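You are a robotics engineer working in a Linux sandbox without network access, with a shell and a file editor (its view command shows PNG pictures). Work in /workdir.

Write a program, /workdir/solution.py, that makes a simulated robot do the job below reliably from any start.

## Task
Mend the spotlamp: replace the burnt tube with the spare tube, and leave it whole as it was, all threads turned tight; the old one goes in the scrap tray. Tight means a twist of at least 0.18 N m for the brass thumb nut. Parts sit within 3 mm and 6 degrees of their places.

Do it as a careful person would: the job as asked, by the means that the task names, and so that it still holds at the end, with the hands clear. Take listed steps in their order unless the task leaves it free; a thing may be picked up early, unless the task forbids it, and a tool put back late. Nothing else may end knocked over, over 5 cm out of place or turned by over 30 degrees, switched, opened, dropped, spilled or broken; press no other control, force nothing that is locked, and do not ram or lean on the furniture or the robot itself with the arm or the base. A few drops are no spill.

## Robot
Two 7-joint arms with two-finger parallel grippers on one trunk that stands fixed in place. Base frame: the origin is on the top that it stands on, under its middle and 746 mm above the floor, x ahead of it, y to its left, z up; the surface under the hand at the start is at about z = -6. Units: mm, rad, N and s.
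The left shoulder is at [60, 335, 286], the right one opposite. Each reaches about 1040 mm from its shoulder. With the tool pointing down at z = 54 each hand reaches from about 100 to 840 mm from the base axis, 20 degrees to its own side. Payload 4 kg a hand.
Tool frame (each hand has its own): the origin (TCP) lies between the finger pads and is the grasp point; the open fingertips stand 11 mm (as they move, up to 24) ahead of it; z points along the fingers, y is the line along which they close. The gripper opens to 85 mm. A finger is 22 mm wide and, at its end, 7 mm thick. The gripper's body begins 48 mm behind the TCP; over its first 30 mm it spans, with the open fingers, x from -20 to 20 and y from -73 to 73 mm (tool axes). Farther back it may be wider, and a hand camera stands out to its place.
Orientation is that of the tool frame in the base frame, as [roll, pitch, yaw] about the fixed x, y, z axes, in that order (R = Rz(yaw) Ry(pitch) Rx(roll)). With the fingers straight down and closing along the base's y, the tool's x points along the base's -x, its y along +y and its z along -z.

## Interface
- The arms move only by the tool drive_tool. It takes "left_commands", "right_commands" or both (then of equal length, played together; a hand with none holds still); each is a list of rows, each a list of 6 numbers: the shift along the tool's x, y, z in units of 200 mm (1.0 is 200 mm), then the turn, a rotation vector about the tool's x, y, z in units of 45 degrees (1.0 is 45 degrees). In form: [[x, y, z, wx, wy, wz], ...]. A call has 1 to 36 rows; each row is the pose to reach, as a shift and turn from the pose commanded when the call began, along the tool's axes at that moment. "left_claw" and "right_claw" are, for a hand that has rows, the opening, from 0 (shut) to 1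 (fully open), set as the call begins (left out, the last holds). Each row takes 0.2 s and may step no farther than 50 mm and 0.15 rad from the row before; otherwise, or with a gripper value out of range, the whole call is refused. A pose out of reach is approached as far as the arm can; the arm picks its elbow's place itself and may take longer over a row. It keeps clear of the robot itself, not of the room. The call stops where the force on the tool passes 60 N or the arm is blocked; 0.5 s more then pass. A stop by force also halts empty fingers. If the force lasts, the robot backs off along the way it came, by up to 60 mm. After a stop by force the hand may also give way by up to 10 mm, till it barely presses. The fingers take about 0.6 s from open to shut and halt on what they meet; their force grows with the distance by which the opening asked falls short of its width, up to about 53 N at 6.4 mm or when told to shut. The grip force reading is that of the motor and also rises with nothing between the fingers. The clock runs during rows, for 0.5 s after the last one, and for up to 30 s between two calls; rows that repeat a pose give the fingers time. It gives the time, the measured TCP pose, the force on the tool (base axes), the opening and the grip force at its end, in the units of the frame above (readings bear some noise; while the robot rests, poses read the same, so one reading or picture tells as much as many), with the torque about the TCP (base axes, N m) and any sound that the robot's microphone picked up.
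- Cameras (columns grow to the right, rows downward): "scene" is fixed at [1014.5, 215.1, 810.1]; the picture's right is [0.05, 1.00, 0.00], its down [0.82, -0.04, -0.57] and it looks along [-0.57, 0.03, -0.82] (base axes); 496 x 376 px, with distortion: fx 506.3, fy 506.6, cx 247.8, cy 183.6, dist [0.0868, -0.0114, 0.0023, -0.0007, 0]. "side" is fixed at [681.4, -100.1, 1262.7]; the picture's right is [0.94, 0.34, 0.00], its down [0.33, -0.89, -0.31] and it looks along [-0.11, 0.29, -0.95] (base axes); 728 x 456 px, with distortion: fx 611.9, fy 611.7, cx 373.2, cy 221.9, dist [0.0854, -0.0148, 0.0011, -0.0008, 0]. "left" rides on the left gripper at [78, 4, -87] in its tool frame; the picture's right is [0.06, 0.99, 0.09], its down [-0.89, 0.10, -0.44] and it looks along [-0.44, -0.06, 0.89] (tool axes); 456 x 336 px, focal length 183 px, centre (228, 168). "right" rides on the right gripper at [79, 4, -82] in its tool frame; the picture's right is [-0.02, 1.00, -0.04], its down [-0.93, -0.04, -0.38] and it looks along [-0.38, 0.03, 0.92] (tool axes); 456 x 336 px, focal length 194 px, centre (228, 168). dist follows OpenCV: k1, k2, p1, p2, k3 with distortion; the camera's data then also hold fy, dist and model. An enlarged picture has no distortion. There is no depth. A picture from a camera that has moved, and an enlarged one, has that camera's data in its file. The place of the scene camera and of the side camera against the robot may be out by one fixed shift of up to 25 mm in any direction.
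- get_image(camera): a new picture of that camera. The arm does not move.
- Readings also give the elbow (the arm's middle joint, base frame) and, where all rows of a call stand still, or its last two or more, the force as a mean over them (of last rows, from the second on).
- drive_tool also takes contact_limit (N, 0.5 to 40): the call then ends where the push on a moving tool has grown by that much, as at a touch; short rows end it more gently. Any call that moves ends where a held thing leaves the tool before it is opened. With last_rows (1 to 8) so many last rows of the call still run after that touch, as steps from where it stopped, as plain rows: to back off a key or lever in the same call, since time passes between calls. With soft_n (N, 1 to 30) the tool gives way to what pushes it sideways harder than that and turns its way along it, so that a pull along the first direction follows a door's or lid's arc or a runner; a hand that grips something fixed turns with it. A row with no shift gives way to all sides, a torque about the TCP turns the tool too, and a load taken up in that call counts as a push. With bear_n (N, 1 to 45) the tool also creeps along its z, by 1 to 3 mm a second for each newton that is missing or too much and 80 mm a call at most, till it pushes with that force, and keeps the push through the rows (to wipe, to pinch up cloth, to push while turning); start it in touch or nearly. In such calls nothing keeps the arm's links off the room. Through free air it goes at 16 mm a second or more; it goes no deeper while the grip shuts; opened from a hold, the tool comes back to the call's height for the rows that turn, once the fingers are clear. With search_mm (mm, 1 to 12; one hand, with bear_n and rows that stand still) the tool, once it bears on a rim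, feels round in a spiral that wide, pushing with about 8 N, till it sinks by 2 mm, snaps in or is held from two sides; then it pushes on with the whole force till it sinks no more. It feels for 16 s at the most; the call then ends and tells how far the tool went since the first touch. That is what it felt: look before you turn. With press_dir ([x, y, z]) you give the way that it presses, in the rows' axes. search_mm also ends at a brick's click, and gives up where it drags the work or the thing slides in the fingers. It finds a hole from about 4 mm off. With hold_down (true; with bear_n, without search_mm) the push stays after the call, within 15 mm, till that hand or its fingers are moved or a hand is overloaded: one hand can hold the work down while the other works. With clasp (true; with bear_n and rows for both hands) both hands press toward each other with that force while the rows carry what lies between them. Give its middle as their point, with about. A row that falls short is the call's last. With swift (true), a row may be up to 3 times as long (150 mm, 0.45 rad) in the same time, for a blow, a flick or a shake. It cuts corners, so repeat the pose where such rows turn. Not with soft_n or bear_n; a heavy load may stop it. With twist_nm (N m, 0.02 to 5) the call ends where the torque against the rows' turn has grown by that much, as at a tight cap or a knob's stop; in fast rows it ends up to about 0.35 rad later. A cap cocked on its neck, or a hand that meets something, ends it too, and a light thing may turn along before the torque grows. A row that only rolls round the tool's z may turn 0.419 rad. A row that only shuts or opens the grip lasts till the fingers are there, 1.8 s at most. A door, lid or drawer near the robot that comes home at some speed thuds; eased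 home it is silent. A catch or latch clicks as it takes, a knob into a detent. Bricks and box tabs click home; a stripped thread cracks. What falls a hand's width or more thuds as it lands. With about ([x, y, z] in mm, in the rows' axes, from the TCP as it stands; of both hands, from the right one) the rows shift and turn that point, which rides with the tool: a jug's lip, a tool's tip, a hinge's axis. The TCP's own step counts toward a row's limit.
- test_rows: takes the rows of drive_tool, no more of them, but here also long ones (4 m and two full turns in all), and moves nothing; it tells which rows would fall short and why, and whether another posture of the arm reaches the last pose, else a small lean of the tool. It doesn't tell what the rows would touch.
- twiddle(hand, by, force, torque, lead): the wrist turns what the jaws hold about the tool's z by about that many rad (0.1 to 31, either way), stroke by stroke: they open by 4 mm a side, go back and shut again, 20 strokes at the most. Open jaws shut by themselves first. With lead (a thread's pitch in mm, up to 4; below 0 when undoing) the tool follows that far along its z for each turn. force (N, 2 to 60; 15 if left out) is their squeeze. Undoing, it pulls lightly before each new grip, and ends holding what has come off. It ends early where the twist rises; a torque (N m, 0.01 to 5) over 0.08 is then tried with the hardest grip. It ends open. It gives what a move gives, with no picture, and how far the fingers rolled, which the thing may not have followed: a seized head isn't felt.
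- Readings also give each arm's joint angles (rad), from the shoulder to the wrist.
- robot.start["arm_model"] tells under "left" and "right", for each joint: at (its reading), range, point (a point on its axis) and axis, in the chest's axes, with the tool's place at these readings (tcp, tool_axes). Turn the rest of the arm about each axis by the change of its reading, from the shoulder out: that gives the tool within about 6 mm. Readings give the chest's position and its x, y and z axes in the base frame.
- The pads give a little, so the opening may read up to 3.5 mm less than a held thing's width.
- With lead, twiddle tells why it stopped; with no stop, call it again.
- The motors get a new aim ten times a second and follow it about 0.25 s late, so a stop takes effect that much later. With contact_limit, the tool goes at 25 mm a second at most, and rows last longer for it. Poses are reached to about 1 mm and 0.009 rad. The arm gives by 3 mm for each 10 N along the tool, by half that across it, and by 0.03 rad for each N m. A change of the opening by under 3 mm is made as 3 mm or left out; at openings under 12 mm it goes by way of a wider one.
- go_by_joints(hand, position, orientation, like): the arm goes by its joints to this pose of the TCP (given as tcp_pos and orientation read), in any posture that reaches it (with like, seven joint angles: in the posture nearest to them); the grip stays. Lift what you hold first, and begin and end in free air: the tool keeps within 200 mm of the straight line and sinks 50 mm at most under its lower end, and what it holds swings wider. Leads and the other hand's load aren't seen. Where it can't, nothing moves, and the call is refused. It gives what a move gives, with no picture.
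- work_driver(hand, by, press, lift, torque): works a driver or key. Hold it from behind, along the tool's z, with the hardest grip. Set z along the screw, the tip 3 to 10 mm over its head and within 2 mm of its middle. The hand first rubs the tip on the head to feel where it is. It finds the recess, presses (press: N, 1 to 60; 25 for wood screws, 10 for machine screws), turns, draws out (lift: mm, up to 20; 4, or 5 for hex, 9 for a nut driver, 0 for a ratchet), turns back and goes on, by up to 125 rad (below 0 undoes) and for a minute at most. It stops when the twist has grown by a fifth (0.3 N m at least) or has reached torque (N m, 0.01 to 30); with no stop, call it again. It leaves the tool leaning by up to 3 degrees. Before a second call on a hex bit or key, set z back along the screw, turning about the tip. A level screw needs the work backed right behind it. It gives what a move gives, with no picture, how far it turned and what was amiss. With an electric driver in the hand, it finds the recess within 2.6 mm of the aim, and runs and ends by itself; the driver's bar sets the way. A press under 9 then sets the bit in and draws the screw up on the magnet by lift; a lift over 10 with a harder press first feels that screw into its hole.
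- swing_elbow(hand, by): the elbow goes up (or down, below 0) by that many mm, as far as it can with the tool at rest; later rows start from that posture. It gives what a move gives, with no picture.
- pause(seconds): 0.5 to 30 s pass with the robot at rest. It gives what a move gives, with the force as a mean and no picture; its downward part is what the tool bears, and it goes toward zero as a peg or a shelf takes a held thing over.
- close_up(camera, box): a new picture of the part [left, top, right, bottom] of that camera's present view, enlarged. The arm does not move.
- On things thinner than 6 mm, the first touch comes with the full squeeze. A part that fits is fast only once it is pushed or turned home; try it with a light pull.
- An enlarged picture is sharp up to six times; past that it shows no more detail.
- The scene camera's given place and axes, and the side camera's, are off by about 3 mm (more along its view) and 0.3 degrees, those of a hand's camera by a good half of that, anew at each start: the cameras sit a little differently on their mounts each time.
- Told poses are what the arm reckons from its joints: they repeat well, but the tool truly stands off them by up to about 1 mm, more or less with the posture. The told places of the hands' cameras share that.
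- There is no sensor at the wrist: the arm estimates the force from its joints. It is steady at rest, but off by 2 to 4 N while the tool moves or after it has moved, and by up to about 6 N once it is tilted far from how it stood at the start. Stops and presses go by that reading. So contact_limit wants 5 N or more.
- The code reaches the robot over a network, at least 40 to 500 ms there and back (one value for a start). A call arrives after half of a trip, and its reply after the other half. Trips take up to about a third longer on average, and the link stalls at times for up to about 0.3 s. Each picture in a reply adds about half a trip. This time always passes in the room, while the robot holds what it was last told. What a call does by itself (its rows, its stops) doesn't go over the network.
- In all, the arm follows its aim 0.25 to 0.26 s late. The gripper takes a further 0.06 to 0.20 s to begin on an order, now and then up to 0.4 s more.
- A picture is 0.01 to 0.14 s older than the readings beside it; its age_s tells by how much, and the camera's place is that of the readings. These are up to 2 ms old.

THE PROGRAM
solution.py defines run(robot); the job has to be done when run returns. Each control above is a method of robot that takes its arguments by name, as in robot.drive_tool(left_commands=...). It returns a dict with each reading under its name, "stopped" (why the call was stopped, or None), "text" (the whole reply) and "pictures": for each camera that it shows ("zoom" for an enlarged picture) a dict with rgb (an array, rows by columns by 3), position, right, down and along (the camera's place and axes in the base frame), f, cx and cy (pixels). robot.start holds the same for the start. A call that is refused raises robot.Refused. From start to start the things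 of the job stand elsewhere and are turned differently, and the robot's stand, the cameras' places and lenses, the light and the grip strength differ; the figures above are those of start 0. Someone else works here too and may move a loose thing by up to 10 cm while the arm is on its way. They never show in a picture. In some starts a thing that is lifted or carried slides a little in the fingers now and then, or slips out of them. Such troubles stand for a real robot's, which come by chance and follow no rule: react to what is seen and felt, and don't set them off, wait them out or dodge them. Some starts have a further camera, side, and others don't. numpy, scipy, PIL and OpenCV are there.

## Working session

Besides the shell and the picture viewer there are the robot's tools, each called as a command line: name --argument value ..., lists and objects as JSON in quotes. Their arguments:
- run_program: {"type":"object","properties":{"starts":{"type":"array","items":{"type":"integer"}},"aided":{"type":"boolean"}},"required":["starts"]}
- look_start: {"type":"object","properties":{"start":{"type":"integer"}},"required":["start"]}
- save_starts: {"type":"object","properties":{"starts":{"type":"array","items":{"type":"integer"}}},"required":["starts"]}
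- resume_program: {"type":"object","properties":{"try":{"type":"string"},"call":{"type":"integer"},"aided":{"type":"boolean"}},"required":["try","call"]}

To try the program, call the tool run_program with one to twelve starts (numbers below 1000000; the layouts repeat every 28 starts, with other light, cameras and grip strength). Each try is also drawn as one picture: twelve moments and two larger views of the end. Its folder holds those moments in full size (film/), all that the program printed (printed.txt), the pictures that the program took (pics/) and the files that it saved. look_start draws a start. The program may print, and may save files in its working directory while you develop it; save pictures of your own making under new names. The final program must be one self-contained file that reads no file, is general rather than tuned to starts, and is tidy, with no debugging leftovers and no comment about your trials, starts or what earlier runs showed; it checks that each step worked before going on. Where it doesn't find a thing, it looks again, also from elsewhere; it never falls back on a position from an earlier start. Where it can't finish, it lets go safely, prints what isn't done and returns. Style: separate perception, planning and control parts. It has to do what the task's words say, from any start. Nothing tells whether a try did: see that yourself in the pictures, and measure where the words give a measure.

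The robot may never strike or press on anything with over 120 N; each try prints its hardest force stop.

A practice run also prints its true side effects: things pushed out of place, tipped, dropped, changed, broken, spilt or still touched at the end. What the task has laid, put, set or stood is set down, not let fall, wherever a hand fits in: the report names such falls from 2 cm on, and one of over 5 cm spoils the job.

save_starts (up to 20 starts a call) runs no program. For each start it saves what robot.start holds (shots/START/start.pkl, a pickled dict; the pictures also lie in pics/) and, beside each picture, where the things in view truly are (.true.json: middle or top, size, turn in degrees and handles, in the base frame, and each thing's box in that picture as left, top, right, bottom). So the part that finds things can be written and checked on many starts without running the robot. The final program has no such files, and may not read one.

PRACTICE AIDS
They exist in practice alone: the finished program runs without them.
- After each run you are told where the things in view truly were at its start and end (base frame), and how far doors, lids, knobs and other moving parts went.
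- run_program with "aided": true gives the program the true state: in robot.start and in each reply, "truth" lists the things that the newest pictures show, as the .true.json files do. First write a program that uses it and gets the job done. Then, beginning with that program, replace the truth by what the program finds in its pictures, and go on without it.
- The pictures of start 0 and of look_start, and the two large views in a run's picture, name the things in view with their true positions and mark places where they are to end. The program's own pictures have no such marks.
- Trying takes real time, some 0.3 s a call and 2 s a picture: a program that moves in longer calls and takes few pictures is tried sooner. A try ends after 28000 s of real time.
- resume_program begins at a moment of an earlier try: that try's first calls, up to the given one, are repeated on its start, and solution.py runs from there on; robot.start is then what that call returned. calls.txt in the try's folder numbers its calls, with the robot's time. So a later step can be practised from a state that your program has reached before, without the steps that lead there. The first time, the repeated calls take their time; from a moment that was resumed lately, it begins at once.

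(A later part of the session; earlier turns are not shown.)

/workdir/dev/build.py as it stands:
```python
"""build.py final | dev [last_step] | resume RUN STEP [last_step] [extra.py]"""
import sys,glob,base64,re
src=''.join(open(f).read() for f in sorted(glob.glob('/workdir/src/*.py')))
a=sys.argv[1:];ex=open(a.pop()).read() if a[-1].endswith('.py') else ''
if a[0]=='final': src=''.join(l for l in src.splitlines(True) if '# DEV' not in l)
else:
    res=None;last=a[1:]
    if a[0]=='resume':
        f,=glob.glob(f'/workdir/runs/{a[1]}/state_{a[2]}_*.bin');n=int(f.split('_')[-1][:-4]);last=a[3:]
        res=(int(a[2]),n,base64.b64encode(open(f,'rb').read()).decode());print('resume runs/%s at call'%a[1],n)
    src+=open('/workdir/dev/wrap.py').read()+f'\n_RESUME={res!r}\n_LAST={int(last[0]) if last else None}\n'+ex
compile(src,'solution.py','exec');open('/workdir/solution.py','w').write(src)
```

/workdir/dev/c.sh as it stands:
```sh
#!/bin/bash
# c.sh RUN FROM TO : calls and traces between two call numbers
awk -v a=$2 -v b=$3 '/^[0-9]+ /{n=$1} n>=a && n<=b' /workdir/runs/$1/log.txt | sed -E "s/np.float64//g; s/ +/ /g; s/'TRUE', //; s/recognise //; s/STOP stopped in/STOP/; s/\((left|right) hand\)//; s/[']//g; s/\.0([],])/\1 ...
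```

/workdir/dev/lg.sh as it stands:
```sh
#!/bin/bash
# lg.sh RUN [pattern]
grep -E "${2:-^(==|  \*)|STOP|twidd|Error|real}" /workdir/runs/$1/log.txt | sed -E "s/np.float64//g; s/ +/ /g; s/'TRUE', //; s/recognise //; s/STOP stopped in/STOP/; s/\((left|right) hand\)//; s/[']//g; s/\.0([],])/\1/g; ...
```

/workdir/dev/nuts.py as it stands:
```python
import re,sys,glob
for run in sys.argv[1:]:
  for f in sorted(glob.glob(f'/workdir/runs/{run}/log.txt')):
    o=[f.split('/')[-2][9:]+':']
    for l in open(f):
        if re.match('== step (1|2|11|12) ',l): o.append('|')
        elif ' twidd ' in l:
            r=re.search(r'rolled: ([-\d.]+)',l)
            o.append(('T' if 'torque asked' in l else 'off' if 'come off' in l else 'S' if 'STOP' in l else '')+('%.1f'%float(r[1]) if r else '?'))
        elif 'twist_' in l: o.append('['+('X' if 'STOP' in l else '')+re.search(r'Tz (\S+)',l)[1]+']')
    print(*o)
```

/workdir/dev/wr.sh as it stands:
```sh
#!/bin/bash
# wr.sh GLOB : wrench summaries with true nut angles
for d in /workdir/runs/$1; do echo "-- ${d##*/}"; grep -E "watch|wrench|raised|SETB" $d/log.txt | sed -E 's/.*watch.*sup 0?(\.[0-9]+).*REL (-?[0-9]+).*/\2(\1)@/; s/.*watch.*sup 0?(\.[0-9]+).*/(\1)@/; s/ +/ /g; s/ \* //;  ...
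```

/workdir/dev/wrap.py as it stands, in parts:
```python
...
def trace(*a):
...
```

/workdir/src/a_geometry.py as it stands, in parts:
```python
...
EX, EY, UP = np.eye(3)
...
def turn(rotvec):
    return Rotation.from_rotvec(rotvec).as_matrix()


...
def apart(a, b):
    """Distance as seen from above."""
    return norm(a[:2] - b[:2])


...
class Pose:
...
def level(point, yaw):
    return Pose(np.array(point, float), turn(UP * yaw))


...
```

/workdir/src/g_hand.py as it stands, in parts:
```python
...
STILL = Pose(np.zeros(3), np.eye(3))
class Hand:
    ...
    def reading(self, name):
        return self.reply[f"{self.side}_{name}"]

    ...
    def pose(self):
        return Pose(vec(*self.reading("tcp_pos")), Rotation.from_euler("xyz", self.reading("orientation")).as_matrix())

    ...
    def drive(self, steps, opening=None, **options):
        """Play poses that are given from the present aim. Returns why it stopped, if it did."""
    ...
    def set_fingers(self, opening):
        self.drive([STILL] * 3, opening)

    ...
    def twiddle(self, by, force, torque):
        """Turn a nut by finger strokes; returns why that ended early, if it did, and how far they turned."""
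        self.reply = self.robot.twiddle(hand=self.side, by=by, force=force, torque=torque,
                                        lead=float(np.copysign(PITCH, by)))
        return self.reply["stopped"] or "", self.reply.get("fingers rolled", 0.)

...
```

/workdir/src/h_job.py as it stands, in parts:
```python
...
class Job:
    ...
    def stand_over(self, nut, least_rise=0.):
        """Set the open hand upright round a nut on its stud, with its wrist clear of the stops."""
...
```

run_program --starts '[58,60,61,63,64,67,68,69,70,71,72,73]' --aided true

```text
start 58: the program ran to its end; ended at 1575 s after 458 calls; force stops 0; side effects: none; picture: runs/033_start58/film.png
truly, at the start (base frame, mm): lamp housing middle [490.0, 303.0, 32.0], turned 114.0 degrees; tube middle [519.0, 316.0, 31.0], turned 114.0 degrees; spare tube middle [748.0, 321.0, -1.0], turned 16.0 degrees; tube middle [461.0, 290.0, 31.0], turned 114.0 degrees; tube retainer middle [490.0, 303.0, 45.0], turned 114.0 degrees; filter screen middle [490.0, 303.0, 62.0], turned 114.0 degrees; safety grille middle [490.0, 303.0, 71.0], turned 114.0 degrees; brass thumb nut middle [525.0, 224.0, 70.0], turned 107.0 degrees; brass thumb nut middle [455.0, 383.0, 69.0], turned 114.0 degrees; burnt tube middle [490.0, 303.0, 31.0], turned 114.0 degrees; scrap top [628.0, 483.0, -5.0], turned 60.0 degrees; spotlamp leaflet middle [345.0, 535.0, 117.0], turned 38.0 degrees; scrap tray middle [628.0, 483.0, 5.0], turned 60.0 degrees; tube rest middle [747.0, 389.0, 1.0], turned 43.0 degrees
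truly, at the end (base frame, mm): lamp housing middle [488.0, 302.0, 32.0], turned 114.0 degrees; tube middle [518.0, 315.0, 31.0], turned 114.0 degrees; spare tube middle [488.0, 302.0, 31.0], turned -66.0 degrees; tube middle [459.0, 289.0, 31.0], turned 114.0 degrees; tube retainer middle [488.0, 301.0, 45.0], turned 114.0 degrees; filter screen middle [488.0, 303.0, 62.0], turned 114.0 degrees; safety grille middle [488.0, 303.0, 70.0], turned 114.0 degrees; brass thumb nut middle [523.0, 222.0, 69.0], turned -39.0 degrees; brass thumb nut middle [453.0, 382.0, 69.0], turned 54.0 degrees; burnt tube middle [629.0, 483.0, 2.0], turned 150.0 degrees; scrap top [628.0, 483.0, -5.0], turned 60.0 degrees; spotlamp leaflet middle [345.0, 535.0, 117.0], turned 38.0 degrees
The far thumb nut took a twist of about 0.7 N m.
Setback: the lamp has been moved.
The near thumb nut took a twist of about 0.3 N m.
The spotlamp is mended.

start 60: the program ran to its end; ended at 1746 s after 516 calls; force stops 0; side effects: none; picture: runs/033_start60/film.png
truly, at the start (base frame, mm): lamp housing middle [594.0, 207.0, 36.0], turned 20.0 degrees; tube middle [605.0, 177.0, 35.0], turned 20.0 degrees; spare tube middle [548.0, 390.0, 3.0], turned 28.0 degrees; tube middle [583.0, 237.0, 35.0], turned 20.0 degrees; tube retainer middle [594.0, 207.0, 49.0], turned 20.0 degrees; filter screen middle [594.0, 207.0, 66.0], turned 20.0 degrees; safety grille middle [594.0, 207.0, 74.0], turned 20.0 degrees; brass thumb nut middle [513.0, 178.0, 72.0], turned 20.0 degrees; brass thumb nut middle [675.0, 237.0, 72.0], turned 20.0 degrees; burnt tube middle [594.0, 207.0, 35.0], turned 20.0 degrees; scrap top [714.0, 447.0, -1.0], turned 48.0 degrees; spotlamp leaflet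 middle [389.0, 488.0, 119.0], turned 37.0 degrees; scrap tray middle [714.0, 447.0, 9.0], turned 48.0 degrees; ointment mill leaflet middle [164.0, 613.0, 119.0], turned -137.0 degrees
truly, at the end (base frame, mm): lamp housing middle [593.0, 208.0, 36.0], turned 20.0 degrees; tube middle [604.0, 178.0, 35.0], turned 20.0 degrees; spare tube middle [594.0, 208.0, 35.0], turned 20.0 degrees; tube middle [583.0, 238.0, 35.0], turned 20.0 degrees; tube retainer middle [594.0, 208.0, 49.0], turned 19.0 degrees; filter screen middle [593.0, 208.0, 66.0], turned 19.0 degrees; safety grille middle [594.0, 208.0, 74.0], turned 20.0 degrees; brass thumb nut middle [512.0, 179.0, 72.0], turned -86.0 degrees; brass thumb nut middle [675.0, 237.0, 72.0], turned -144.0 degrees; burnt tube middle [715.0, 446.0, 6.0], turned -42.0 degrees; scrap top [715.0, 446.0, -1.0], turned 48.0 degrees; spotlamp leaflet middle [389.0, 488.0, 119.0], turned 37.0 degrees
The far thumb nut took a twist of about 0.2 N m.
The near thumb nut took a twist of about 0.4 N m.
The spotlamp is mended.

start 61: the program ran to its end; ended at 1499 s after 452 calls; force stops 0; side effects: none; picture: runs/033_start61/film.png
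truly, at the start (base frame, mm): lamp housing middle [540.0, 129.0, 34.0], turned 62.0 degrees; tube middle [569.0, 114.0, 33.0], turned 62.0 degrees; spare tube middle [807.0, 181.0, 13.0], turned -156.0 degrees; tube middle [511.0, 145.0, 33.0], turned 62.0 degrees; tube retainer middle [540.0, 129.0, 48.0], turned 62.0 degrees; filter screen middle [540.0, 129.0, 66.0], turned 62.0 degrees; safety grille middle [540.0, 129.0, 74.0], turned 62.0 degrees; brass thumb nut middle [497.0, 50.0, 72.0], turned 62.0 degrees; brass thumb nut middle [582.0, 209.0, 74.0], turned 163.0 degrees; burnt tube middle [540.0, 129.0, 33.0], turned 62.0 degrees; scrap top [782.0, 331.0, -4.0], turned 160.0 degrees; spotlamp leaflet middle [530.0, 435.0, 130.0], turned 33.0 degrees; ointment mill leaflet middle [302.0, 576.0, 130.0], turned -141.0 degrees
truly, at the end (base frame, mm): lamp housing middle [540.0, 131.0, 34.0], turned 62.0 degrees; tube middle [569.0, 115.0, 33.0], turned 62.0 degrees; spare tube middle [540.0, 130.0, 33.0], turned -118.0 degrees; tube middle [511.0, 146.0, 33.0], turned 61.0 degrees; tube retainer middle [540.0, 130.0, 48.0], turned 62.0 degrees; filter screen middle [541.0, 131.0, 66.0], turned 62.0 degrees; safety grille middle [540.0, 131.0, 74.0], turned 62.0 degrees; brass thumb nut middle [497.0, 52.0, 72.0], turned -141.0 degrees; brass thumb nut middle [583.0, 210.0, 72.0], turned -28.0 degrees; burnt tube middle [783.0, 332.0, 4.0], turned 70.0 degrees; scrap top [782.0, 332.0, -4.0], turned 160.0 degrees
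The far thumb nut took a twist of about 0.4 N m.
The near thumb nut took a twist of about 0.4 N m.
The spotlamp is mended.

start 63: the program ran to its end; ended at 1431 s after 477 calls; force stops 0; side effects: none; picture: runs/033_start63/film.png
truly, at the start (base frame, mm): 
truly, at the end (base frame, mm): lamp housing middle [530.0, 48.0, 35.0], turned 51.0 degrees; tube middle [556.0, 27.0, 34.0], turned 51.0 degrees; spare tube middle [530.0, 48.0, 34.0], turned -130.0 degrees; tube middle [504.0, 69.0, 34.0], turned 51.0 degrees; tube retainer middle [530.0, 48.0, 50.0], turned 51.0 degrees; filter screen middle [530.0, 48.0, 67.0], turned 51.0 degrees; safety grille middle [530.0, 48.0, 76.0], turned 50.0 degrees; brass thumb nut middle [472.0, -23.0, 74.0], turned -161.0 degrees; brass thumb nut middle [588.0, 119.0, 74.0], turned -21.0 degrees; burnt tube middle [650.0, 276.0, 4.0], turned 36.0 degrees; scrap top [650.0, 276.0, -3.0], turned -54.0 degrees
The far thumb nut took a twist of about 0.5 N m.
Setback: the near thumb nut is no longer where it was.
The near thumb nut took a twist of about 0.4 N m.
The spotlamp is mended.

start 64: the program ran to its end; ended at 1528 s after 444 calls; force stops 0; side effects: none; picture: runs/033_start64/film.png
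truly, at the start (base frame, mm): lamp housing middle [574.0, -79.0, 39.0], turned 69.0 degrees; tube middle [605.0, -91.0, 38.0], turned 69.0 degrees; spare tube middle [737.0, -44.0, 4.0], turned 127.0 degrees; tube middle [542.0, -67.0, 38.0], turned 69.0 degrees; tube retainer middle [574.0, -79.0, 53.0], turned 69.0 degrees; filter screen middle [574.0, -79.0, 71.0], turned 69.0 degrees; safety grille middle [574.0, -79.0, 80.0], turned 69.0 degrees; brass thumb nut middle [541.0, -165.0, 78.0], turned 69.0 degrees; brass thumb nut middle [607.0, 7.0, 78.0], turned 69.0 degrees; burnt tube middle [574.0, -79.0, 38.0], turned 69.0 degrees; scrap top [826.0, 57.0, 0.0], turned 19.0 degrees; spotlamp leaflet middle [614.0, 235.0, 133.0], turned 16.0 degrees; ointment mill leaflet middle [419.0, 449.0, 133.0], turned -165.0 degrees
truly, at the end (base frame, mm): lamp housing middle [575.0, -80.0, 39.0], turned 67.0 degrees; tube middle [606.0, -93.0, 38.0], turned 67.0 degrees; spare tube middle [575.0, -79.0, 38.0], turned -113.0 degrees; tube middle [544.0, -67.0, 38.0], turned 67.0 degrees; tube retainer middle [575.0, -81.0, 53.0], turned 67.0 degrees; filter screen middle [575.0, -81.0, 71.0], turned 67.0 degrees; safety grille middle [574.0, -81.0, 80.0], turned 67.0 degrees; brass thumb nut middle [539.0, -165.0, 78.0], turned 43.0 degrees; brass thumb nut middle [610.0, 5.0, 78.0], turned -32.0 degrees; burnt tube middle [826.0, 58.0, 8.0], turned 109.0 degrees; scrap top [826.0, 56.0, 0.0], turned 19.0 degrees; ointment mill leaflet middle [419.0, 449.0, 133.0], turned -165.0 degrees; gear guard middle [121.0, 596.0, 56.0], turned -165.0 degrees; gear guard middle [65.0, 581.0, 56.0], turned 15.0 degrees; clamp bar middle [156.0, 607.0, 6.0], turned -174.0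 degrees; mill frame middle [345.0, 726.0, 62.0], turned -165.0 degrees
Setback: the lamp has been moved.
The far thumb nut took a twist of about 0.5 N m.
The near thumb nut took a twist of about 0.4 N m.
The spotlamp is mended.

start 67: the program ran to its end; ended at 1830 s after 506 calls; force stops 0; side effects: none; picture: runs/033_start67/film.png
truly, at the start (base frame, mm): lamp housing middle [532.0, 179.0, 40.0], turned 91.0 degrees; tube middle [565.0, 180.0, 39.0], turned 91.0 degrees; spare tube middle [801.0, 283.0, 19.0], turned -155.0 degrees; tube middle [498.0, 178.0, 39.0], turned 91.0 degrees; tube retainer middle [532.0, 179.0, 55.0], turned 91.0 degrees; filter screen middle [532.0, 179.0, 72.0], turned 91.0 degrees; safety grille middle [532.0, 179.0, 81.0], turned 91.0 degrees; brass thumb nut middle [534.0, 86.0, 79.0], turned 91.0 degrees; brass thumb nut middle [529.0, 271.0, 79.0], turned 91.0 degrees; burnt tube middle [532.0, 179.0, 39.0], turned 91.0 degrees; scrap top [707.0, 387.0, 1.0], turned 95.0 degrees; spotlamp leaflet middle [458.0, 519.0, 125.0], turned 37.0 degrees; scrap tray middle [707.0, 387.0, 12.0], turned 95.0 degrees; ointment mill leaflet middle [207.0, 599.0, 125.0], turned -138.0 degrees
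truly, at the end (base frame, mm): lamp housing middle [531.0, 178.0, 40.0], turned 91.0 degrees; tube middle [566.0, 179.0, 39.0], turned 91.0 degrees; spare tube middle [532.0, 178.0, 39.0], turned 91.0 degrees; tube middle [498.0, 178.0, 39.0], turned 91.0 degrees; tube retainer middle [530.0, 179.0, 55.0], turned 91.0 degrees; filter screen middle [531.0, 179.0, 72.0], turned 91.0 degrees; safety grille middle [532.0, 179.0, 81.0], turned 91.0 degrees; brass thumb nut middle [533.0, 86.0, 79.0], turned -114.0 degrees; brass thumb nut middle [529.0, 271.0, 79.0], turned 3.0 degrees; burnt tube middle [707.0, 388.0, 9.0], turned -175.0 degrees; scrap top [707.0, 387.0, 1.0], turned 95.0 degrees; spotlamp leaflet middle [458.0, 519.0, 125.0], turned 37.0 degrees
The far thumb nut took a twist of about 0.4 N m.
The near thumb nut took a twist of about 0.5 N m.
The spotlamp is mended.

start 68: the program ran to its end; ended at 1440 s after 447 calls; force stops 0; side effects: none; picture: runs/033_start68/film.png
truly, at the start (base frame, mm): lamp housing middle [604.0, -208.0, 40.0], turned 4.0 degrees; tube middle [607.0, -241.0, 39.0], turned 4.0 degrees; spare tube middle [761.0, -358.0, 5.0], turned 4.0 degrees; tube middle [602.0, -174.0, 39.0], turned 4.0 degrees; tube retainer middle [604.0, -208.0, 54.0], turned 4.0 degrees; filter screen middle [604.0, -208.0, 72.0], turned 4.0 degrees; safety grille middle [604.0, -208.0, 81.0], turned 4.0 degrees; brass thumb nut middle [512.0, -214.0, 80.0], turned -21.0 degrees; brass thumb nut middle [697.0, -201.0, 81.0], turned 170.0 degrees; burnt tube middle [604.0, -208.0, 39.0], turned 4.0 degrees; scrap top [801.0, -142.0, 1.0], turned 31.0 degrees; spotlamp leaflet middle [563.0, 46.0, 132.0], turned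 14.0 degrees; ointment mill leaflet middle [479.0, 288.0, 132.0], turned -170.0 degrees
truly, at the end (base frame, mm): lamp housing middle [605.0, -207.0, 40.0], turned 4.0 degrees; tube middle [607.0, -241.0, 39.0], turned 4.0 degrees; spare tube middle [605.0, -207.0, 39.0], turned 4.0 degrees; tube middle [602.0, -174.0, 39.0], turned 4.0 degrees; tube retainer middle [605.0, -208.0, 54.0], turned 4.0 degrees; filter screen middle [604.0, -207.0, 72.0], turned 4.0 degrees; safety grille middle [604.0, -207.0, 81.0], turned 4.0 degrees; brass thumb nut middle [512.0, -214.0, 79.0], turned -127.0 degrees; brass thumb nut middle [697.0, -200.0, 79.0], turned 172.0 degrees; burnt tube middle [795.0, -148.0, 9.0], turned -59.0 degrees; scrap top [802.0, -142.0, 1.0], turned 31.0 degrees; spotlamp leaflet middle [563.0, 46.0, 132.0], turned 14.0 degrees; ointment mill leaflet middle [479.0, 288.0, 132.0], turned -170.0 degrees
The far thumb nut took a twist of about 0.4 N m.
The near thumb nut took a twist of about 0.6 N m.
The spotlamp is mended.

start 69: the program ran to its end; ended at 474 s after 196 calls; force stops 0; side effects: uv nut1 was turned back after it was tightened; picture: runs/033_start69/film.png
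truly, at the start (base frame, mm): lamp housing middle [550.0, 412.0, 41.0], turned 49.0 degrees; tube middle [575.0, 391.0, 39.0], turned 49.0 degrees; spare tube middle [788.0, 355.0, 5.0], turned -140.0 degrees; tube middle [524.0, 435.0, 39.0], turned 49.0 degrees; tube retainer middle [550.0, 412.0, 55.0], turned 49.0 degrees; filter screen middle [550.0, 412.0, 73.0], turned 49.0 degrees; safety grille middle [550.0, 412.0, 82.0], turned 49.0 degrees; brass thumb nut middle [489.0, 342.0, 82.0], turned 22.0 degrees; brass thumb nut middle [610.0, 483.0, 82.0], turned -33.0 degrees; burnt tube middle [549.0, 413.0, 39.0], turned 49.0 degrees; scrap top [673.0, 555.0, 1.0], turned 45.0 degrees; spotlamp leaflet middle [363.0, 546.0, 141.0], turned 46.0 degrees; scrap tray middle [673.0, 555.0, 12.0], turned 45.0 degrees; ointment mill leaflet middle [145.0, 658.0, 141.0], turned -132.0 degrees; tube rest middle [773.0, 429.0, 8.0], turned 34.0 degrees
truly, at the end (base frame, mm): lamp housing middle [553.0, 415.0, 41.0], turned 49.0 degrees; tube middle [577.0, 393.0, 39.0], turned 49.0 degrees; spare tube middle [788.0, 355.0, 5.0], turned -140.0 degrees; tube middle [526.0, 437.0, 39.0], turned 49.0 degrees; tube retainer middle [552.0, 414.0, 55.0], turned 49.0 degrees; filter screen middle [552.0, 414.0, 73.0], turned 49.0 degrees; safety grille middle [552.0, 414.0, 82.0], turned 49.0 degrees; brass thumb nut middle [492.0, 345.0, 82.0], turned 22.0 degrees; brass thumb nut middle [613.0, 486.0, 86.0], turned 74.0 degrees; burnt tube middle [552.0, 415.0, 39.0], turned 49.0 degrees; scrap top [673.0, 555.0, 1.0], turned 45.0 degrees; scrap tray middle [673.0, 555.0, 12.0], turned 45.0 degrees; spotlamp leaflet middle [363.0, 546.0, 141.0], turned 46.0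 degrees; tube rest middle [773.0, 429.0, 8.0], turned 34.0 degrees
Setback: the far thumb nut sticks.
Setback: the far thumb nut sticks.
Setback: the far thumb nut sticks.
Setback: the far thumb nut sticks.
Setback: the far thumb nut sticks.
Not done: take off the far thumb nut; take off the near thumb nut; take off the safety grille; take off the filter screen; take off the tube retainer; put the burnt tube in the scrap tray; fit the spare tube; put back the tube retainer; put back the filter screen; put back the safety grille; screw the far thumb nut tight; screw the near thumb nut tight.

start 70: the program ran to its end; ended at 228 s after 248 calls; force stops 0; side effects: none; picture: runs/033_start70/film.png
truly, at the start (base frame, mm): lamp housing middle [553.0, 226.0, 43.0], turned 78.0 degrees; tube middle [587.0, 219.0, 42.0], turned 78.0 degrees; spare tube middle [780.0, 368.0, 21.0], turned 49.0 degrees; tube middle [520.0, 233.0, 42.0], turned 78.0 degrees; tube retainer middle [553.0, 226.0, 57.0], turned 78.0 degrees; filter screen middle [553.0, 226.0, 75.0], turned 78.0 degrees; safety grille middle [553.0, 226.0, 84.0], turned 78.0 degrees; brass thumb nut middle [534.0, 135.0, 83.0], turned 92.0 degrees; brass thumb nut middle [572.0, 316.0, 84.0], turned -85.0 degrees; burnt tube middle [553.0, 226.0, 42.0], turned 78.0 degrees; scrap top [667.0, 471.0, 4.0], turned -134.0 degrees; spotlamp leaflet middle [369.0, 485.0, 123.0], turned 55.0 degrees; ointment mill leaflet middle [113.0, 608.0, 123.0], turned -133.0 degrees; scrap tray middle [667.0, 471.0, 15.0], turned -134.0 degrees
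truly, at the end (base frame, mm): lamp housing middle [553.0, 226.0, 43.0], turned 78.0 degrees; tube middle [587.0, 219.0, 42.0], turned 78.0 degrees; spare tube middle [780.0, 368.0, 21.0], turned 49.0 degrees; tube middle [520.0, 233.0, 42.0], turned 78.0 degrees; tube retainer middle [553.0, 226.0, 57.0], turned 78.0 degrees; filter screen middle [553.0, 226.0, 75.0], turned 78.0 degrees; safety grille middle [553.0, 226.0, 84.0], turned 78.0 degrees; brass thumb nut middle [534.0, 135.0, 83.0], turned 92.0 degrees; brass thumb nut middle [572.0, 316.0, 84.0], turned -85.0 degrees; burnt tube middle [553.0, 226.0, 42.0], turned 78.0 degrees; scrap top [667.0, 471.0, 4.0], turned -134.0 degrees; spotlamp leaflet middle [369.0, 485.0, 123.0], turned 55.0 degrees
Setback: the far thumb nut is not to be found.
Setback: the far thumb nut is not to be found.
Setback: the far thumb nut is not to be found.
Setback: the far thumb nut is not to be found.
Setback: the far thumb nut is not to be found.
Not done: take off the far thumb nut; take off the near thumb nut; take off the safety grille; take off the filter screen; take off the tube retainer; put the burnt tube in the scrap tray; fit the spare tube; put back the tube retainer; put back the filter screen; put back the safety grille; screw the far thumb nut tight; screw the near thumb nut tight.

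start 71: the program ran to its end; ended at 2262 s after 759 calls; force stops 0; side effects: none; picture: runs/033_start71/film.png
truly, at the start (base frame, mm): lamp housing middle [631.0, 74.0, 33.0], turned 45.0 degrees; tube middle [654.0, 51.0, 32.0], turned 45.0 degrees; spare tube middle [828.0, 240.0, -1.0], turned 10.0 degrees; tube middle [608.0, 97.0, 32.0], turned 45.0 degrees; tube retainer middle [631.0, 74.0, 47.0], turned 45.0 degrees; filter screen middle [631.0, 74.0, 64.0], turned 45.0 degrees; safety grille middle [631.0, 74.0, 73.0], turned 45.0 degrees; brass thumb nut middle [568.0, 11.0, 71.0], turned 45.0 degrees; brass thumb nut middle [694.0, 137.0, 73.0], turned -1.0 degrees; burnt tube middle [631.0, 74.0, 32.0], turned 45.0 degrees; scrap top [622.0, 253.0, -4.0], turned -49.0 degrees; spotlamp leaflet middle [472.0, 397.0, 116.0], turned 22.0 degrees; scrap tray middle [622.0, 253.0, 6.0], turned -49.0 degrees; ointment mill leaflet middle [276.0, 547.0, 116.0], turned -149.0 degrees
truly, at the end (base frame, mm): lamp housing middle [627.0, 77.0, 33.0], turned 41.0 degrees; tube middle [649.0, 52.0, 32.0], turned 41.0 degrees; spare tube middle [628.0, 77.0, 32.0], turned 41.0 degrees; tube middle [606.0, 101.0, 32.0], turned 41.0 degrees; tube retainer middle [628.0, 77.0, 47.0], turned 41.0 degrees; filter screen middle [627.0, 76.0, 64.0], turned 41.0 degrees; safety grille middle [628.0, 77.0, 73.0], turned 41.0 degrees; brass thumb nut middle [561.0, 18.0, 71.0], turned -167.0 degrees; brass thumb nut middle [694.0, 135.0, 71.0], turned -118.0 degrees; burnt tube middle [622.0, 254.0, 3.0], turned 41.0 degrees; scrap top [622.0, 253.0, -4.0], turned -49.0 degrees; scrap tray middle [622.0, 253.0, 6.0], turned -49.0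 degrees; spotlamp leaflet middle [472.0, 397.0, 116.0], turned 22.0 degrees
Setback: the lamp has been moved.
Setback: the lamp has been moved.
The far thumb nut took a twist of about 0.2 N m.
Setback: the hand has met something.
Setback: the hand has met something.
Setback: the hand has met something.
The near thumb nut took a twist of about 0.4 N m.
The spotlamp is mended.

start 72: the program ran to its end; ended at 1785 s after 454 calls; force stops 0; side effects: none; picture: runs/033_start72/film.png
truly, at the start (base frame, mm): lamp housing middle [435.0, 294.0, 34.0], turned 19.0 degrees; tube middle [445.0, 264.0, 33.0], turned 19.0 degrees; spare tube middle [758.0, 428.0, 1.0], turned -133.0 degrees; tube middle [424.0, 324.0, 33.0], turned 19.0 degrees; tube retainer middle [435.0, 294.0, 48.0], turned 19.0 degrees; filter screen middle [435.0, 294.0, 64.0], turned 19.0 degrees; safety grille middle [435.0, 294.0, 73.0], turned 19.0 degrees; brass thumb nut middle [352.0, 265.0, 71.0], turned 19.0 degrees; brass thumb nut middle [517.0, 323.0, 72.0], turned 91.0 degrees; burnt tube middle [435.0, 294.0, 33.0], turned 19.0 degrees; scrap top [528.0, 515.0, -3.0], turned 47.0 degrees; spotlamp leaflet middle [286.0, 552.0, 127.0], turned 52.0 degrees; scrap tray middle [528.0, 515.0, 7.0], turned 47.0 degrees; tube rest middle [662.0, 418.0, 3.0], turned 55.0 degrees
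truly, at the end (base frame, mm): lamp housing middle [431.0, 294.0, 34.0], turned 13.0 degrees; tube middle [439.0, 262.0, 33.0], turned 13.0 degrees; spare tube middle [432.0, 294.0, 33.0], turned -167.0 degrees; tube middle [424.0, 325.0, 33.0], turned 13.0 degrees; tube retainer middle [431.0, 295.0, 48.0], turned 13.0 degrees; filter screen middle [431.0, 294.0, 64.0], turned 13.0 degrees; safety grille middle [430.0, 294.0, 73.0], turned 13.0 degrees; brass thumb nut middle [345.0, 274.0, 71.0], turned -47.0 degrees; brass thumb nut middle [516.0, 313.0, 71.0], turned -105.0 degrees; burnt tube middle [529.0, 515.0, 4.0], turned -43.0 degrees; scrap top [528.0, 515.0, -3.0], turned 47.0 degrees; spotlamp leaflet middle [286.0, 552.0, 127.0], turned 52.0 degrees
The far thumb nut took a twist of about 0.5 N m.
The near thumb nut took a twist of about 0.3 N m.
The spotlamp is mended.

start 73: the program ran to its end; ended at 2461 s after 570 calls; force stops 0; side effects: none; picture: runs/033_start73/film.png
truly, at the start (base frame, mm): lamp housing middle [550.0, -249.0, 36.0], turned -5.0 degrees; tube middle [547.0, -283.0, 34.0], turned -5.0 degrees; spare tube middle [773.0, -313.0, 14.0], turned 12.0 degrees; tube middle [553.0, -216.0, 34.0], turned -5.0 degrees; tube retainer middle [550.0, -249.0, 50.0], turned -5.0 degrees; filter screen middle [550.0, -249.0, 68.0], turned -5.0 degrees; safety grille middle [550.0, -249.0, 77.0], turned -5.0 degrees; brass thumb nut middle [458.0, -241.0, 77.0], turned 11.0 degrees; brass thumb nut middle [642.0, -258.0, 75.0], turned -5.0 degrees; burnt tube middle [550.0, -249.0, 34.0], turned -5.0 degrees; scrap top [806.0, -129.0, -4.0], turned 81.0 degrees; spotlamp leaflet middle [656.0, 96.0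, 128.0], turned 6.0 degrees; tube rest middle [773.0, -312.0, 3.0], turned 12.0 degrees; ointment mill leaflet middle [494.0, 316.0, 128.0], turned -170.0 degrees; scrap tray middle [806.0, -129.0, 7.0], turned 81.0 degrees
truly, at the end (base frame, mm): lamp housing middle [549.0, -248.0, 36.0], turned -5.0 degrees; tube middle [546.0, -281.0, 34.0], turned -5.0 degrees; spare tube middle [550.0, -247.0, 34.0], turned -5.0 degrees; tube middle [553.0, -214.0, 34.0], turned -5.0 degrees; tube retainer middle [549.0, -248.0, 50.0], turned -5.0 degrees; filter screen middle [549.0, -247.0, 68.0], turned -5.0 degrees; safety grille middle [549.0, -248.0, 77.0], turned -5.0 degrees; brass thumb nut middle [457.0, -240.0, 75.0], turned -105.0 degrees; brass thumb nut middle [641.0, -256.0, 75.0], turned 170.0 degrees; burnt tube middle [806.0, -130.0, 4.0], turned -9.0 degrees; scrap top [806.0, -130.0, -4.0], turned 81.0 degrees; ointment mill leaflet middle [494.0, 316.0, 128.0], turned -170.0 degrees
Setback: the far thumb nut does not run down to the grille.
Setback: the far thumb nut does not run down to the grille.
The far thumb nut took a twist of about 0.4 N m.
The near thumb nut took a twist of about 0.2 N m.
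The spotlamp is mended.
```

```bash
cd /workdir; python3 dev/nuts.py '033_*' | cut -c1-420; dev/wr.sh '033_*' | grep -E "raised|^--" | sed -E 's/\(\.[7-9][0-9]\)//g; s/-- 033_start//' | cut -c1-170
```

```text
58: | -13.1 -13.3 off-10.1 | -10.1 -10.1 -10.1 -10.1 off-4.0 | 13.3 13.3 13.3 T0.9 T0.0 T0.0 T0.0 | | 13.1 13.4 13.3 T1.1 T0.0 T0.0
60: | -12.7 -9.9 off-13.1 | T0.0 -9.2 T-0.1 -7.2 -10.1 off-10.1 | 12.6 13.8 T8.4 T0.1 T0.0 | 12.7 13.3 T9.3 T0.0 T0.0
61: | -12.9 -10.1 off-3.8 | T0.0 -12.4 -10.1 off-10.1 | 13.1 13.3 T6.0 T0.0 T0.0 T0.0 | 12.9 13.3 T6.4 T0.0 T0.0
63: | -12.7 -10.1 off-7.0 | -12.9 -10.1 off-7.0 | 15.0 13.3 T4.1 T0.1 T0.0 T0.0 | | 13.1 13.3 T6.5 T0.0 T0.0
64: | -9.4 -13.1 off-13.1 | T-0.0 -9.3 -13.3 -10.1 off-3.8 | | 12.4 13.3 T7.9 T0.0 T0.0 | 11.0 13.4 T9.0 T0.0 T0.0
67: | -12.9 -10.1 -10.1 -10.1 T-4.0 T-0.0 | T0.0 -12.4 -10.3 -10.1 -10.1 off-4.0 | 15.0 13.4 13.3 T2.7 T0.3 T0.0 T0.0 | 13.1 13.4 13.3 T5.0 T0.0 T0.0
68: | -8.4 -10.1 off-3.8 | -10.0 T-1.1 T-0.0 T-1.3 T-0.2 -10.3 off-3.8 | 12.2 13.1 T5.2 T0.0 T0.0 | T10.5 T7.7 T0.4 11.4 T0.7 T0.0 T0.0 T0.0
69: | -9.8 -10.0 T-3.9 T-0.0
70: | | | | |
71: | -9.3 -9.9 T-0.2 -11.9 off-2.3 | T-0.0 -12.1 -9.2 -10.3 -10.1 T-1.3 off-3.5 | | | 12.2 13.1 13.1 T5.7 T0.2 T0.0 T0.0 | | T-0.0 | T-0.0 | T-0.0 12.7 9.2 13.5 T4.4 T4.2 T0.0 T0.0 T0.0
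72: | -13.1 -10.1 -13.3 off-3.8 | T-0.0 -9.8 -10.3 -10.3 T-0.5 -13.4 off-4.0 | T0.2 T0.3 12.8 T0.3 13.4 10.1 T8.1 T0.0 T0.0 T0.0 | 14.1 T7.5 12.2 T10.5 T1.3 T0.0 T0.0
73: | T0.0 -12.1 -10.1 -10.1 off-10.1 | -10.1 -10.1 off-10.1 | 15.0 T1.0 T0.5 T0.0 | -12.7 T-1.3 off-5.6 15.0 T0.9 T0.3 T0.5 T0.2 T0.6 T0.1 | -12.7 off-7.0 9.5 T0.2 12.2 10.1 T7.8 T0.4 T0.0 T0.0 | 12.9 13.4 10.3 T3.4 T0.0 T0.0
58
-139 -145 -152 wrench -.060 [. .56 .74] .234 .006 14 raised .308
-36 -42 -48 -54 -60 wrench -.030 [. .19 .12 .31 .36] .464 .016 14 raised .318
60
-144(.65) -150 -157 -163 -170 -170 wrench .050 [. .2 .24 .1 .31 .03] .582 .018 14 raised .000
-77 -84 -91 -97 -104 wrench .050 [. .18 .13 .26 .58] .471 .009 14 raised .000
61
-81 -87 -93 -94 -94 -95 wrench -.120 [. .22 .47 .4 .22 .05] .591 .009 8 raised .845
-180 173 167 161 157 wrench -.160 [. .3 .38 .48 .35] .475 .005 8 raised .653
63
59 59 59 59 59 wrench .070 [. .5 .54 .32 .33] .454 .026 8 raised 1.185
-96 -96 -96 -96 -96 wrench .120 [ . -.02 .15 .41 .41] .479 .001 8 raised .000
64
-61 -69 -76 -83 -90 wrench -.030 [. .28 .3 .53 .54] .469 .011 14 raised .418
9 2 -4 -11 -17 -23 wrench .090 [. .05 .21 .23 .29 .43] .586 .014 14 raised .268
67
-174 179 172 165 159 wrench .170 [. .12 .31 .43 .44] .473 .007 14 raised .941
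-57 -63 -70 -76 -82 wrench .170 [. .14 .35 .48 .5 ] .475 .005 14 raised .348
68
177 177 177 177 177 177 wrench .050 [. .12 .02 .25 .38 .4 ] .591 .009 14 raised .558
-139 -139 -139 -139 -139 wrench -.010 [. .31 .47 .53 .63] .464 .016 14 raised 1.008
69
70
71
-147 -153 -160 -164 -165 -165 wrench -.030 [. .01 .27 .22 .2 .18] .585 .015 8 raised .000
161 161 161 161 156 152 wrench .030 [ . -.02 -.12 .2 .4 .4 ] .594 .006 3 raised .875
72
-96(.69) -101(.68) -108(.68) -113 -118 wrench -.100 [. .28 .41 .58 .33] .431 .049 14 raised 1.353
-30 -36 -42 -49 -55 -61 wrench .100 [ . -.05 .1 .16 .06 .51] .580 .020 14 raised .981
73
-151(.68) -158(.57) -164(.66) -170(.60) -177(.68) 178 wrench .000 [. .15 .33 .25 .33 .45] .584 .016 14 raised 1.218
-75 -82 -88 -92 -93 -99 wrench .100 [ . -.01 .2 .22 .14 .19] .582 .018 14 raised 1.454
```

```bash
cd /workdir && n=$(grep -n "come off" runs/033_start69/log.txt | head -1 | cut -d: -f2 | cut -d' ' -f1); W=190 dev/c.sh 033_start69 $((n-1)) $((n+16)) | sed 's/j1 .* e[0-9]*//'; echo; W=170 dev/lg.sh 033_start70 '^==|lamp|NUT|rated|SETB' | head -12
```

```text
== step 0 survey [] call 0
1 drive r 3 t 1.4 [376.6 5.3 370.1] h179.9 [ 0.1 -0.1] F [1.2 -0.2 0.1] Tz -0.01 w 85.3 g 0.1 j 2.339  
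2 go_by r 0 {positi: [376.6 5.3 420.1] orient: [3.14 0.002 3.14] like: [-0.8214610723565166 0.3 0 1.3 0 1.5 2.3185405202979403]} t 5.2 [376.6 4.9 420.1] h179.8 [0.1 0.1] F [0.3 -0.5 -0.2] Tz
3 drive r 16 t 9.2 [290.6 -501.8 415.9] h78.8 [-0.1 -0. ] F [1.6 0.6 0.1] Tz 0.02 w 85.3 g 0.1 j 2.046  
4 drive l 5 t 11.0 [468.8 589.1 370.2] h-180.0 [0.1 0. ] F [-1.2 -1.6 -0.8] Tz -0.07 w 85.3 g 0.1 j -2.423  
5 drive l 8 t 13.4 [541.6 412.6 341.8] h134.5 [0.1 0.2] F [-1.8 -0.2 1.6] Tz 0.14 w 85.3 g 0.0 j -2.091  
 * sight [551.54 408.53 -4. ] [548.37 414.44 -4. ] 1.068 0.923
8 drive l 3 t 16.7 [507 407.8 341] h134.5 [0.1 0.1] F [0 -0.1 0.3] Tz 0.16 w 85.3 g 0.0 j -2.094  
10 drive l 17 t 21.6 [312.2 236.3 352.4] h22.2 [-0. -0.2] F [0.5 0.3 0.7] Tz 0.05 w 85.3 g 0.0 j -0.724  
12 drive l 3 t 23.4 [279.4 249.3 352.1] h21.8 [-0. -0.1] F [-0.3 -1.8 1.1] Tz 0.1 w 85.3 g 0.2 j -0.696  
14 drive l 12 t 27.1 [661.3 438.5 351.7] h9.2 [ 0.1 -1.6] F [-1.6 -1.2 0.1] Tz 0.06 w 85.3 g 0.0 j 0.052  
16 drive l 3 t 29.0 [627.1 432 352.3] h9.3 [ 0.1 -1.6] F [0.3 -0.7 0.8] Tz 0.09 w 85.3 g 0.1 j 0.059  

== step 0 survey [] call 0
 * #0 lamp SHUT_LAMP [553.36 225.71 0.2 ] yaw -101.7 tilt 0.0 d [0. 0. 0.] sup 0.87 col 1.00 ([553 226 43] 78 0 0.0)
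 * rated [((1.34) array([779. 369. 20.])) ((0.95) array([780. 370. 20.])) ((0.83) array([518. 291. 2.]))]
 * rated [((1.18) array([665. 471. -0.])) ((0.7) array([685. 449. 0.])) ((0.6) array([676. 440. 0.]))]
== step 1 undo_nut [far thumb nut] call 53
 * #4 NUT [534.69 135.29 74.41] yaw -101.9 tilt 0.0 d [ 0.04 0.56 -0.04] sup 1.00 col 0.05 ([534 135 83] 92 0 75.0)
 * rated []
 * rated []
 * rated []
 * rated []
 * rated []
 * rated [((0.99) array([535. 136. 74.])) ((0.85) array([573. 318. 74.]))]
```

```bash
cd /workdir
grep -E "twidd|== step 1[12]" runs/033_start61/log.txt | cut -c1-30 | tail -14 | tr '\n' ';'; echo;  grep -E "twidd|== step 1[12]" runs/033_start72/log.txt | cut -c1-10 | tail -9 | tr '\n' ';'; echo; W=190 dev/c.sh 033_start69 66 140 | sed 's/j1 .* e[0-9]*//' | grep -v watch | head -48
```

```text
114 twidd l 0 {'by': -17.0, 'f;== step 11 do_up_nut ['far thu;356 twidd l 0 {'by': 15.0, 'fo;359 twidd l 0 {'by': 15.0, 'fo;361 twidd l 0 {'by': 15.0, 'fo;363 twidd l 0 {'by': 15.0, 'fo;380 twidd l 0 {'by': 15.0, 'fo;399 twidd l 0 {'by': 15.0, 'fo;== step 12 do_up_nut ['near th;423 twidd l 0 {'by': 15.0, 'fo;425 twidd l 0 {'by': 15.0, 'fo;429 twidd l 0 {'by': 15.0, 'fo;431 twidd l 0 {'by': 15.0, 'fo;446 twidd l 0 {'by': 15.0, 'fo;
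391 twidd ;== step 12;416 twidd ;419 twidd ;421 twidd ;424 twidd ;426 twidd ;428 twidd ;447 twidd ;
66 twidd l 0 {by: -17 force: 50 torque: 0.04 lead: -1.0} t 237.2 [610.5 483.9 102] h-153.8 [ 0.2 -0.3] F [-0.8 0.2 1.8] Tz 0.0 w 37.4 g 0.0 j -2.801  [rolled: -9.966]
67 drive l 7 t 239.6 [610.5 482.6 101.9] h172.0 [-0.2 -0.1] F [-0.6 -0.5 0.1] Tz 0.04 w 37.4 g 0.0 j -2.274  
68 drive l 2 t 240.8 [609.4 484 102.4] h171.8 [0.1 0.1] F [-0.5 0.1 0.4] Tz 0.09 w 37.4 g 0.1 j -2.272  
69 drive l 2 t 242.0 [610.3 482.5 101.9] h171.8 [0.1 0.2] F [-0.4 -0.6 0.5] Tz 0.07 w 37.4 g 0.1 j -2.276  
70 twidd l 0 {by: -17 force: 50 torque: 0.04 lead: -1.0} t 295.4 [611.1 484.1 102.9] h34.4 [-0. -0.3] F [-0.8 -0.6 1.1] Tz 0.16 w 37.4 g 0.0 j -0.225  STOP TORQUE [rolled: -3.91]
71 drive l 3 t 296.8 [610.3 483.5 103.3] h34.4 [-0. -0.3] F [-0.7 -0.6 0.7] Tz 0.1 w 37.4 g 0.0 j -0.225  
72 twidd l 0 {by: -17 force: 50 torque: 0.04 lead: -1.0} t 309.6 [610.2 483.4 103.1] h35.6 [-0.1 -0.2] F [0.1 -1 0.2] Tz -0.13 w 37.4 g 0.1 j -0.243  STOP TORQUE [rolled: -0.035]
73 drive l 13 t 313.0 [609.9 483.5 102.8] h-47.3 [-0. -0.1] F [0.3 -2.1 0.6] Tz 0.13 w 37.4 g 0.1 j 0.977  
74 drive l 3 {left_c: 0.0} t 314.8 [610.4 483.9 103.3] h-47.3 [ 0.1 -0.2] F [2.2 -1 1] Tz 0.11 w 25.6 g 61.4 j 0.977  
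76 drive l 3 t 317.2 [610.6 484 103.2] h-70.1 [ 0.1 -0.3] F [1.4 0.8 0.4] Tz 0.05 w 25.6 g 61.5 j 1.316  
78 drive l 3 t 319.4 [610.7 484 103.1] h-92.9 [-0. -0.2] F [2 0.3 1.1] Tz 0.18 w 25.6 g 61.6 j 1.656  
80 drive l 3 t 321.6 [610.9 484.1 103] h-115.9 [-0.1 -0.2] F [2.1 0.4 0.6] Tz 0.16 w 25.6 g 62.3 j 2.002  
82 drive l 3 t 323.8 [610.7 484.1 103.1] h-93.3 [-0. -0.2] F [2.4 0.5 0.4] Tz 0.14 w 25.6 g 61.8 j 1.663  
84 drive l 3 t 326.1 [610.5 484 103.2] h-70.0 [ 0.1 -0.2] F [2.2 1.4 1.5] Tz 0.05 w 25.6 g 61.5 j 1.316  
86 drive l 3 t 328.3 [610.4 483.9 103.2] h-47.3 [ 0.1 -0.2] F [0.4 -0.1 1.3] Tz 0.13 w 25.6 g 61.6 j 0.977  
88 drive l 3 t 330.7 [610.3 483.8 103.2] h-24.2 [ 0.2 -0.1] F [-0.7 -1.7 -0.3] Tz 0.0 w 25.6 g 61.8 j 0.637  
90 drive l 3 t 332.9 [610.3 483.6 103.3] h-1.4 [ 0.2 -0. ] F [-1.7 -0.5 1.1] Tz -0.01 w 25.6 g 61.7 j 0.298  
92 drive l 3 t 335.2 [610.3 483.4 103.4] h21.8 [ 0.2 -0. ] F [-0.3 -1.5 0.7] Tz 0.02 w 25.6 g 61.8 j -0.045  
94 drive l 3 t 337.4 [610.5 483.2 103.5] h44.6 [0.2 0.1] F [0 -1.9 -0.1] Tz 0.07 w 25.6 g 61.7 j -0.382  
96 drive l 3 t 339.5 [610.7 483.2 103.6] h67.4 [0.2 0.1] F [-0.7 -0.9 0.9] Tz 0.11 w 25.6 g 61.5 j -0.721  
98 drive l 3 t 341.6 [610.9 483.1 103.7] h90.5 [0.1 0.1] F [0.4 -1.9 -0.3] Tz -0.05 w 25.6 g 61.7 j -1.065  
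100 drive l 3 t 343.7 [611 483.2 103.7] h113.2 [-0. 0.1] F [2.7 -3.1 0.7] Tz 0.13 w 25.6 g 62.0 j -1.405  
102 drive l 3 t 345.9 [611.1 483.1 103.7] h136.3 [-0.1 0.1] F [2.6 -1.6 1.5] Tz -0.02 w 25.6 g 62.2 j -1.754  
104 drive l 3 {contac: 10} t 348.1 [610.5 484.2 103.6] h136.3 [0. 0.1] F [-0.1 -0.3 5.7] Tz -0.07 w 25.6 g 62.5 j -1.752  STOP row 3 : touch 
 * #21 NUT [609.38 484.18 77.15] yaw 136.3 tilt 0.1 d [0.74 0.74 0.06] sup 0.98 col 0.95 ([610 484 86] 73 0 78.0)
 * held [ 0.74 -0.74 -0.06] [-0. -0. 0.]
106 drive l 3 {contac: 10} t 350.2 [610.6 484.2 103.7] h136.4 [0.1 0.1] F [1.7 2.9 -4.1] Tz 0.13 w 25.6 g 61.6 j -1.754  STOP row 3 : touch 
 * #22 NUT [609.57 484.37 77.29] yaw 136.4 tilt 0.1 d [ 0.07 -0.14 0.05] sup 1.00 col 0.95 ([610 484 86] 73 0 78.0)
 * held [ 0.07 0.14 -0.05] [-0. -0. 0.]
108 drive l 3 {contac: 10} t 352.1 [610.7 483.8 104.4] h136.4 [ 0.2 -0.1] F [0.3 0.8 -6.7] Tz 0.13 w 25.6 g 61.8 j -1.756  STOP row 3 : touch 
 * #23 NUT [609.39 484.12 78.05] yaw 136.4 tilt 0.2 d [0.31 0.17 0.05] sup 0.99 col 0.95 ([610 484 87] 73 0 79.0)
 * held [ 0.31 -0.17 -0.05] [-0. -0. -0.]
110 drive l 3 {contac: 10} t 354.1 [610.2 484.3 104.6] h136.5 [ 0.3 -0.3] F [1.3 0.4 -7.4] Tz 0.18 w 25.6 g 61.8 j -1.754  STOP row 3 : touch 
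 * #24 NUT [609.15 484.89 78.3 ] yaw 136.5 tilt 0.4 d [ 0.05 -0.3 0.05] sup 0.99 col 0.95 ([610 484 87] 73 0 79.0)
 * held [ 0.05 0.3 -0.05] [-0. -0. 0.]
112 drive l 36 {contac: 10} t 356.4 [610.7 484.5 103.6] h136.4 [ 0.1 -0.1] F [0.7 0.7 -1.5] Tz 0.15 w 25.6 g 61.3 j -1.754  STOP row 5 : touch 
113 drive l 3 {left_c: 0.43} t 358.0 [610.6 483.2 103.6] h136.4 [ 0.1 -0.1] F [-0.3 -1.6 0.6] Tz 0.07 w 36.7 g 0.1 j -1.756  
114 drive l 5 t 359.8 [610.3 483.2 133.4] h136.4 [ 0.1 -0.1] F [-0.5 -1.5 0.4] Tz 0.03 w 36.7 g 0.0 j -1.773  
 * SETBACK the far thumb nut sticks
115 drive l 3 {left_c: 0.53} t 361.4 [610.3 483.2 133.2] h136.4 [ 0.1 -0.1] F [-0.6 -1.7 0.4] Tz 0.04 w 44.6 g 0.1 j -1.773  
116 drive l 5 t 363.2 [610 483.3 163.4] h136.4 [ 0.1 -0.1] F [-0.7 -1.9 -0.5] Tz -0.04 w 44.6 g 0.0 j -1.791  
117 drive l 18 {left_c: 1.0} t 367.6 [531.4 468.4 159.8] h15.1 [ 0. -0.2] F [-0.2 -0.8 -0.2] Tz 0.15 w 85.0 g 0.0 j 0.08  
 * #25 NUT [610.28 484.27 77.23] yaw 136.4 tilt 0.0 d [-1.02 0.03 -0.07] sup 0.98 col 0.84 ([610 484 86] 73 0 78.0)
119 drive l 4 {left_c: 0.45} t 369.8 [610.7 484 134.6] h16.3 [-0.2 0.4] F [-1.5 -1.2 0.7] Tz 0.06 w 38.5 g 0.0 j 0.049  
120 drive l 2 t 371.0 [610.3 484.1 135.8] h16.3 [ 0.2 -0.2] F [-1.5 -1.4 0.6] Tz 0.0 w 38.5 g 0.0 j 0.047  
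 * #26 NUT [609.85 485.42 77.29] yaw 136.4 tilt 0.0 d [ 1.1 -0.54 0.06] sup 0.95 col 0.95 ([610 484 86] 73 0 78.0)
122 drive l 9 {contac: 6.5} t 374.1 [610.4 484.3 104.1] h16.3 [ 0.1 -0.1] F [-0.6 -0.9 1.1] Tz 0.0 w 38.5 g 0.0 j 0.052  
 * short 0.355 [0.12 0.03]
```

```bash
cd /workdir && cat > dev/x_tw.py <<'E'

def _rel(job):
    h = job.fitter.hand; del _TRUTH[:]; job.robot.get_image(camera=h.side)
    H = [t for t in _TRUTH if t['name'] in ('lamp housing', 'safety grille')]; Q = [t for t in _TRUTH if t['name'] == 'brass thumb nut' and apart(np.array(t['centre']), h.pose.p) < 20]
    return (H[0]['yaw'] if H else None, Q[0]['yaw'] if Q else None)
def extra(job):
    h = job.fitter.hand; rb = job.robot; _N[0] = 360
    nut = job.nuts[0]; nut.pose = level(h.pose.p, 0.)
    h.reply = rb.twiddle(hand=h.side, by=5.3, force=50, torque=0.05, lead=1.)
    job.stand_over(nut, 2.)
    def meas(tag):
        a = [h.twist] + [rb._r.pause(seconds=s)[h.side + '_wrist_torque'][2] for s in (0.5, 0.5, 0.5, 3, 3)]
        trace('M', tag, 'h %.1f' % np.degrees(h.heading), _rel(job), 'w', h.opening, 'F', h.reading('wrist_force'), 'z', h.pose.p[2], np.array(a))
    meas('open'); h.set_fingers(0); meas('shut'); h.drive([STILL] * 5, bear_n=12); meas('bear')
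    for k in range(20):
        h.drive([Pose(np.zeros(3), turn(UP * a)) for a in (0.025, 0.05, 0.075, 0.1)]); meas('roll')
    h.drive([Pose(-3 * UP, np.eye(3))] * 3, 35); meas('open')
Job.withdraw = lambda s: None
E
python3 dev/build.py resume 033_start61 11 11 dev/x_tw.py
```

```text
resume runs/033_start61 at call 335
```

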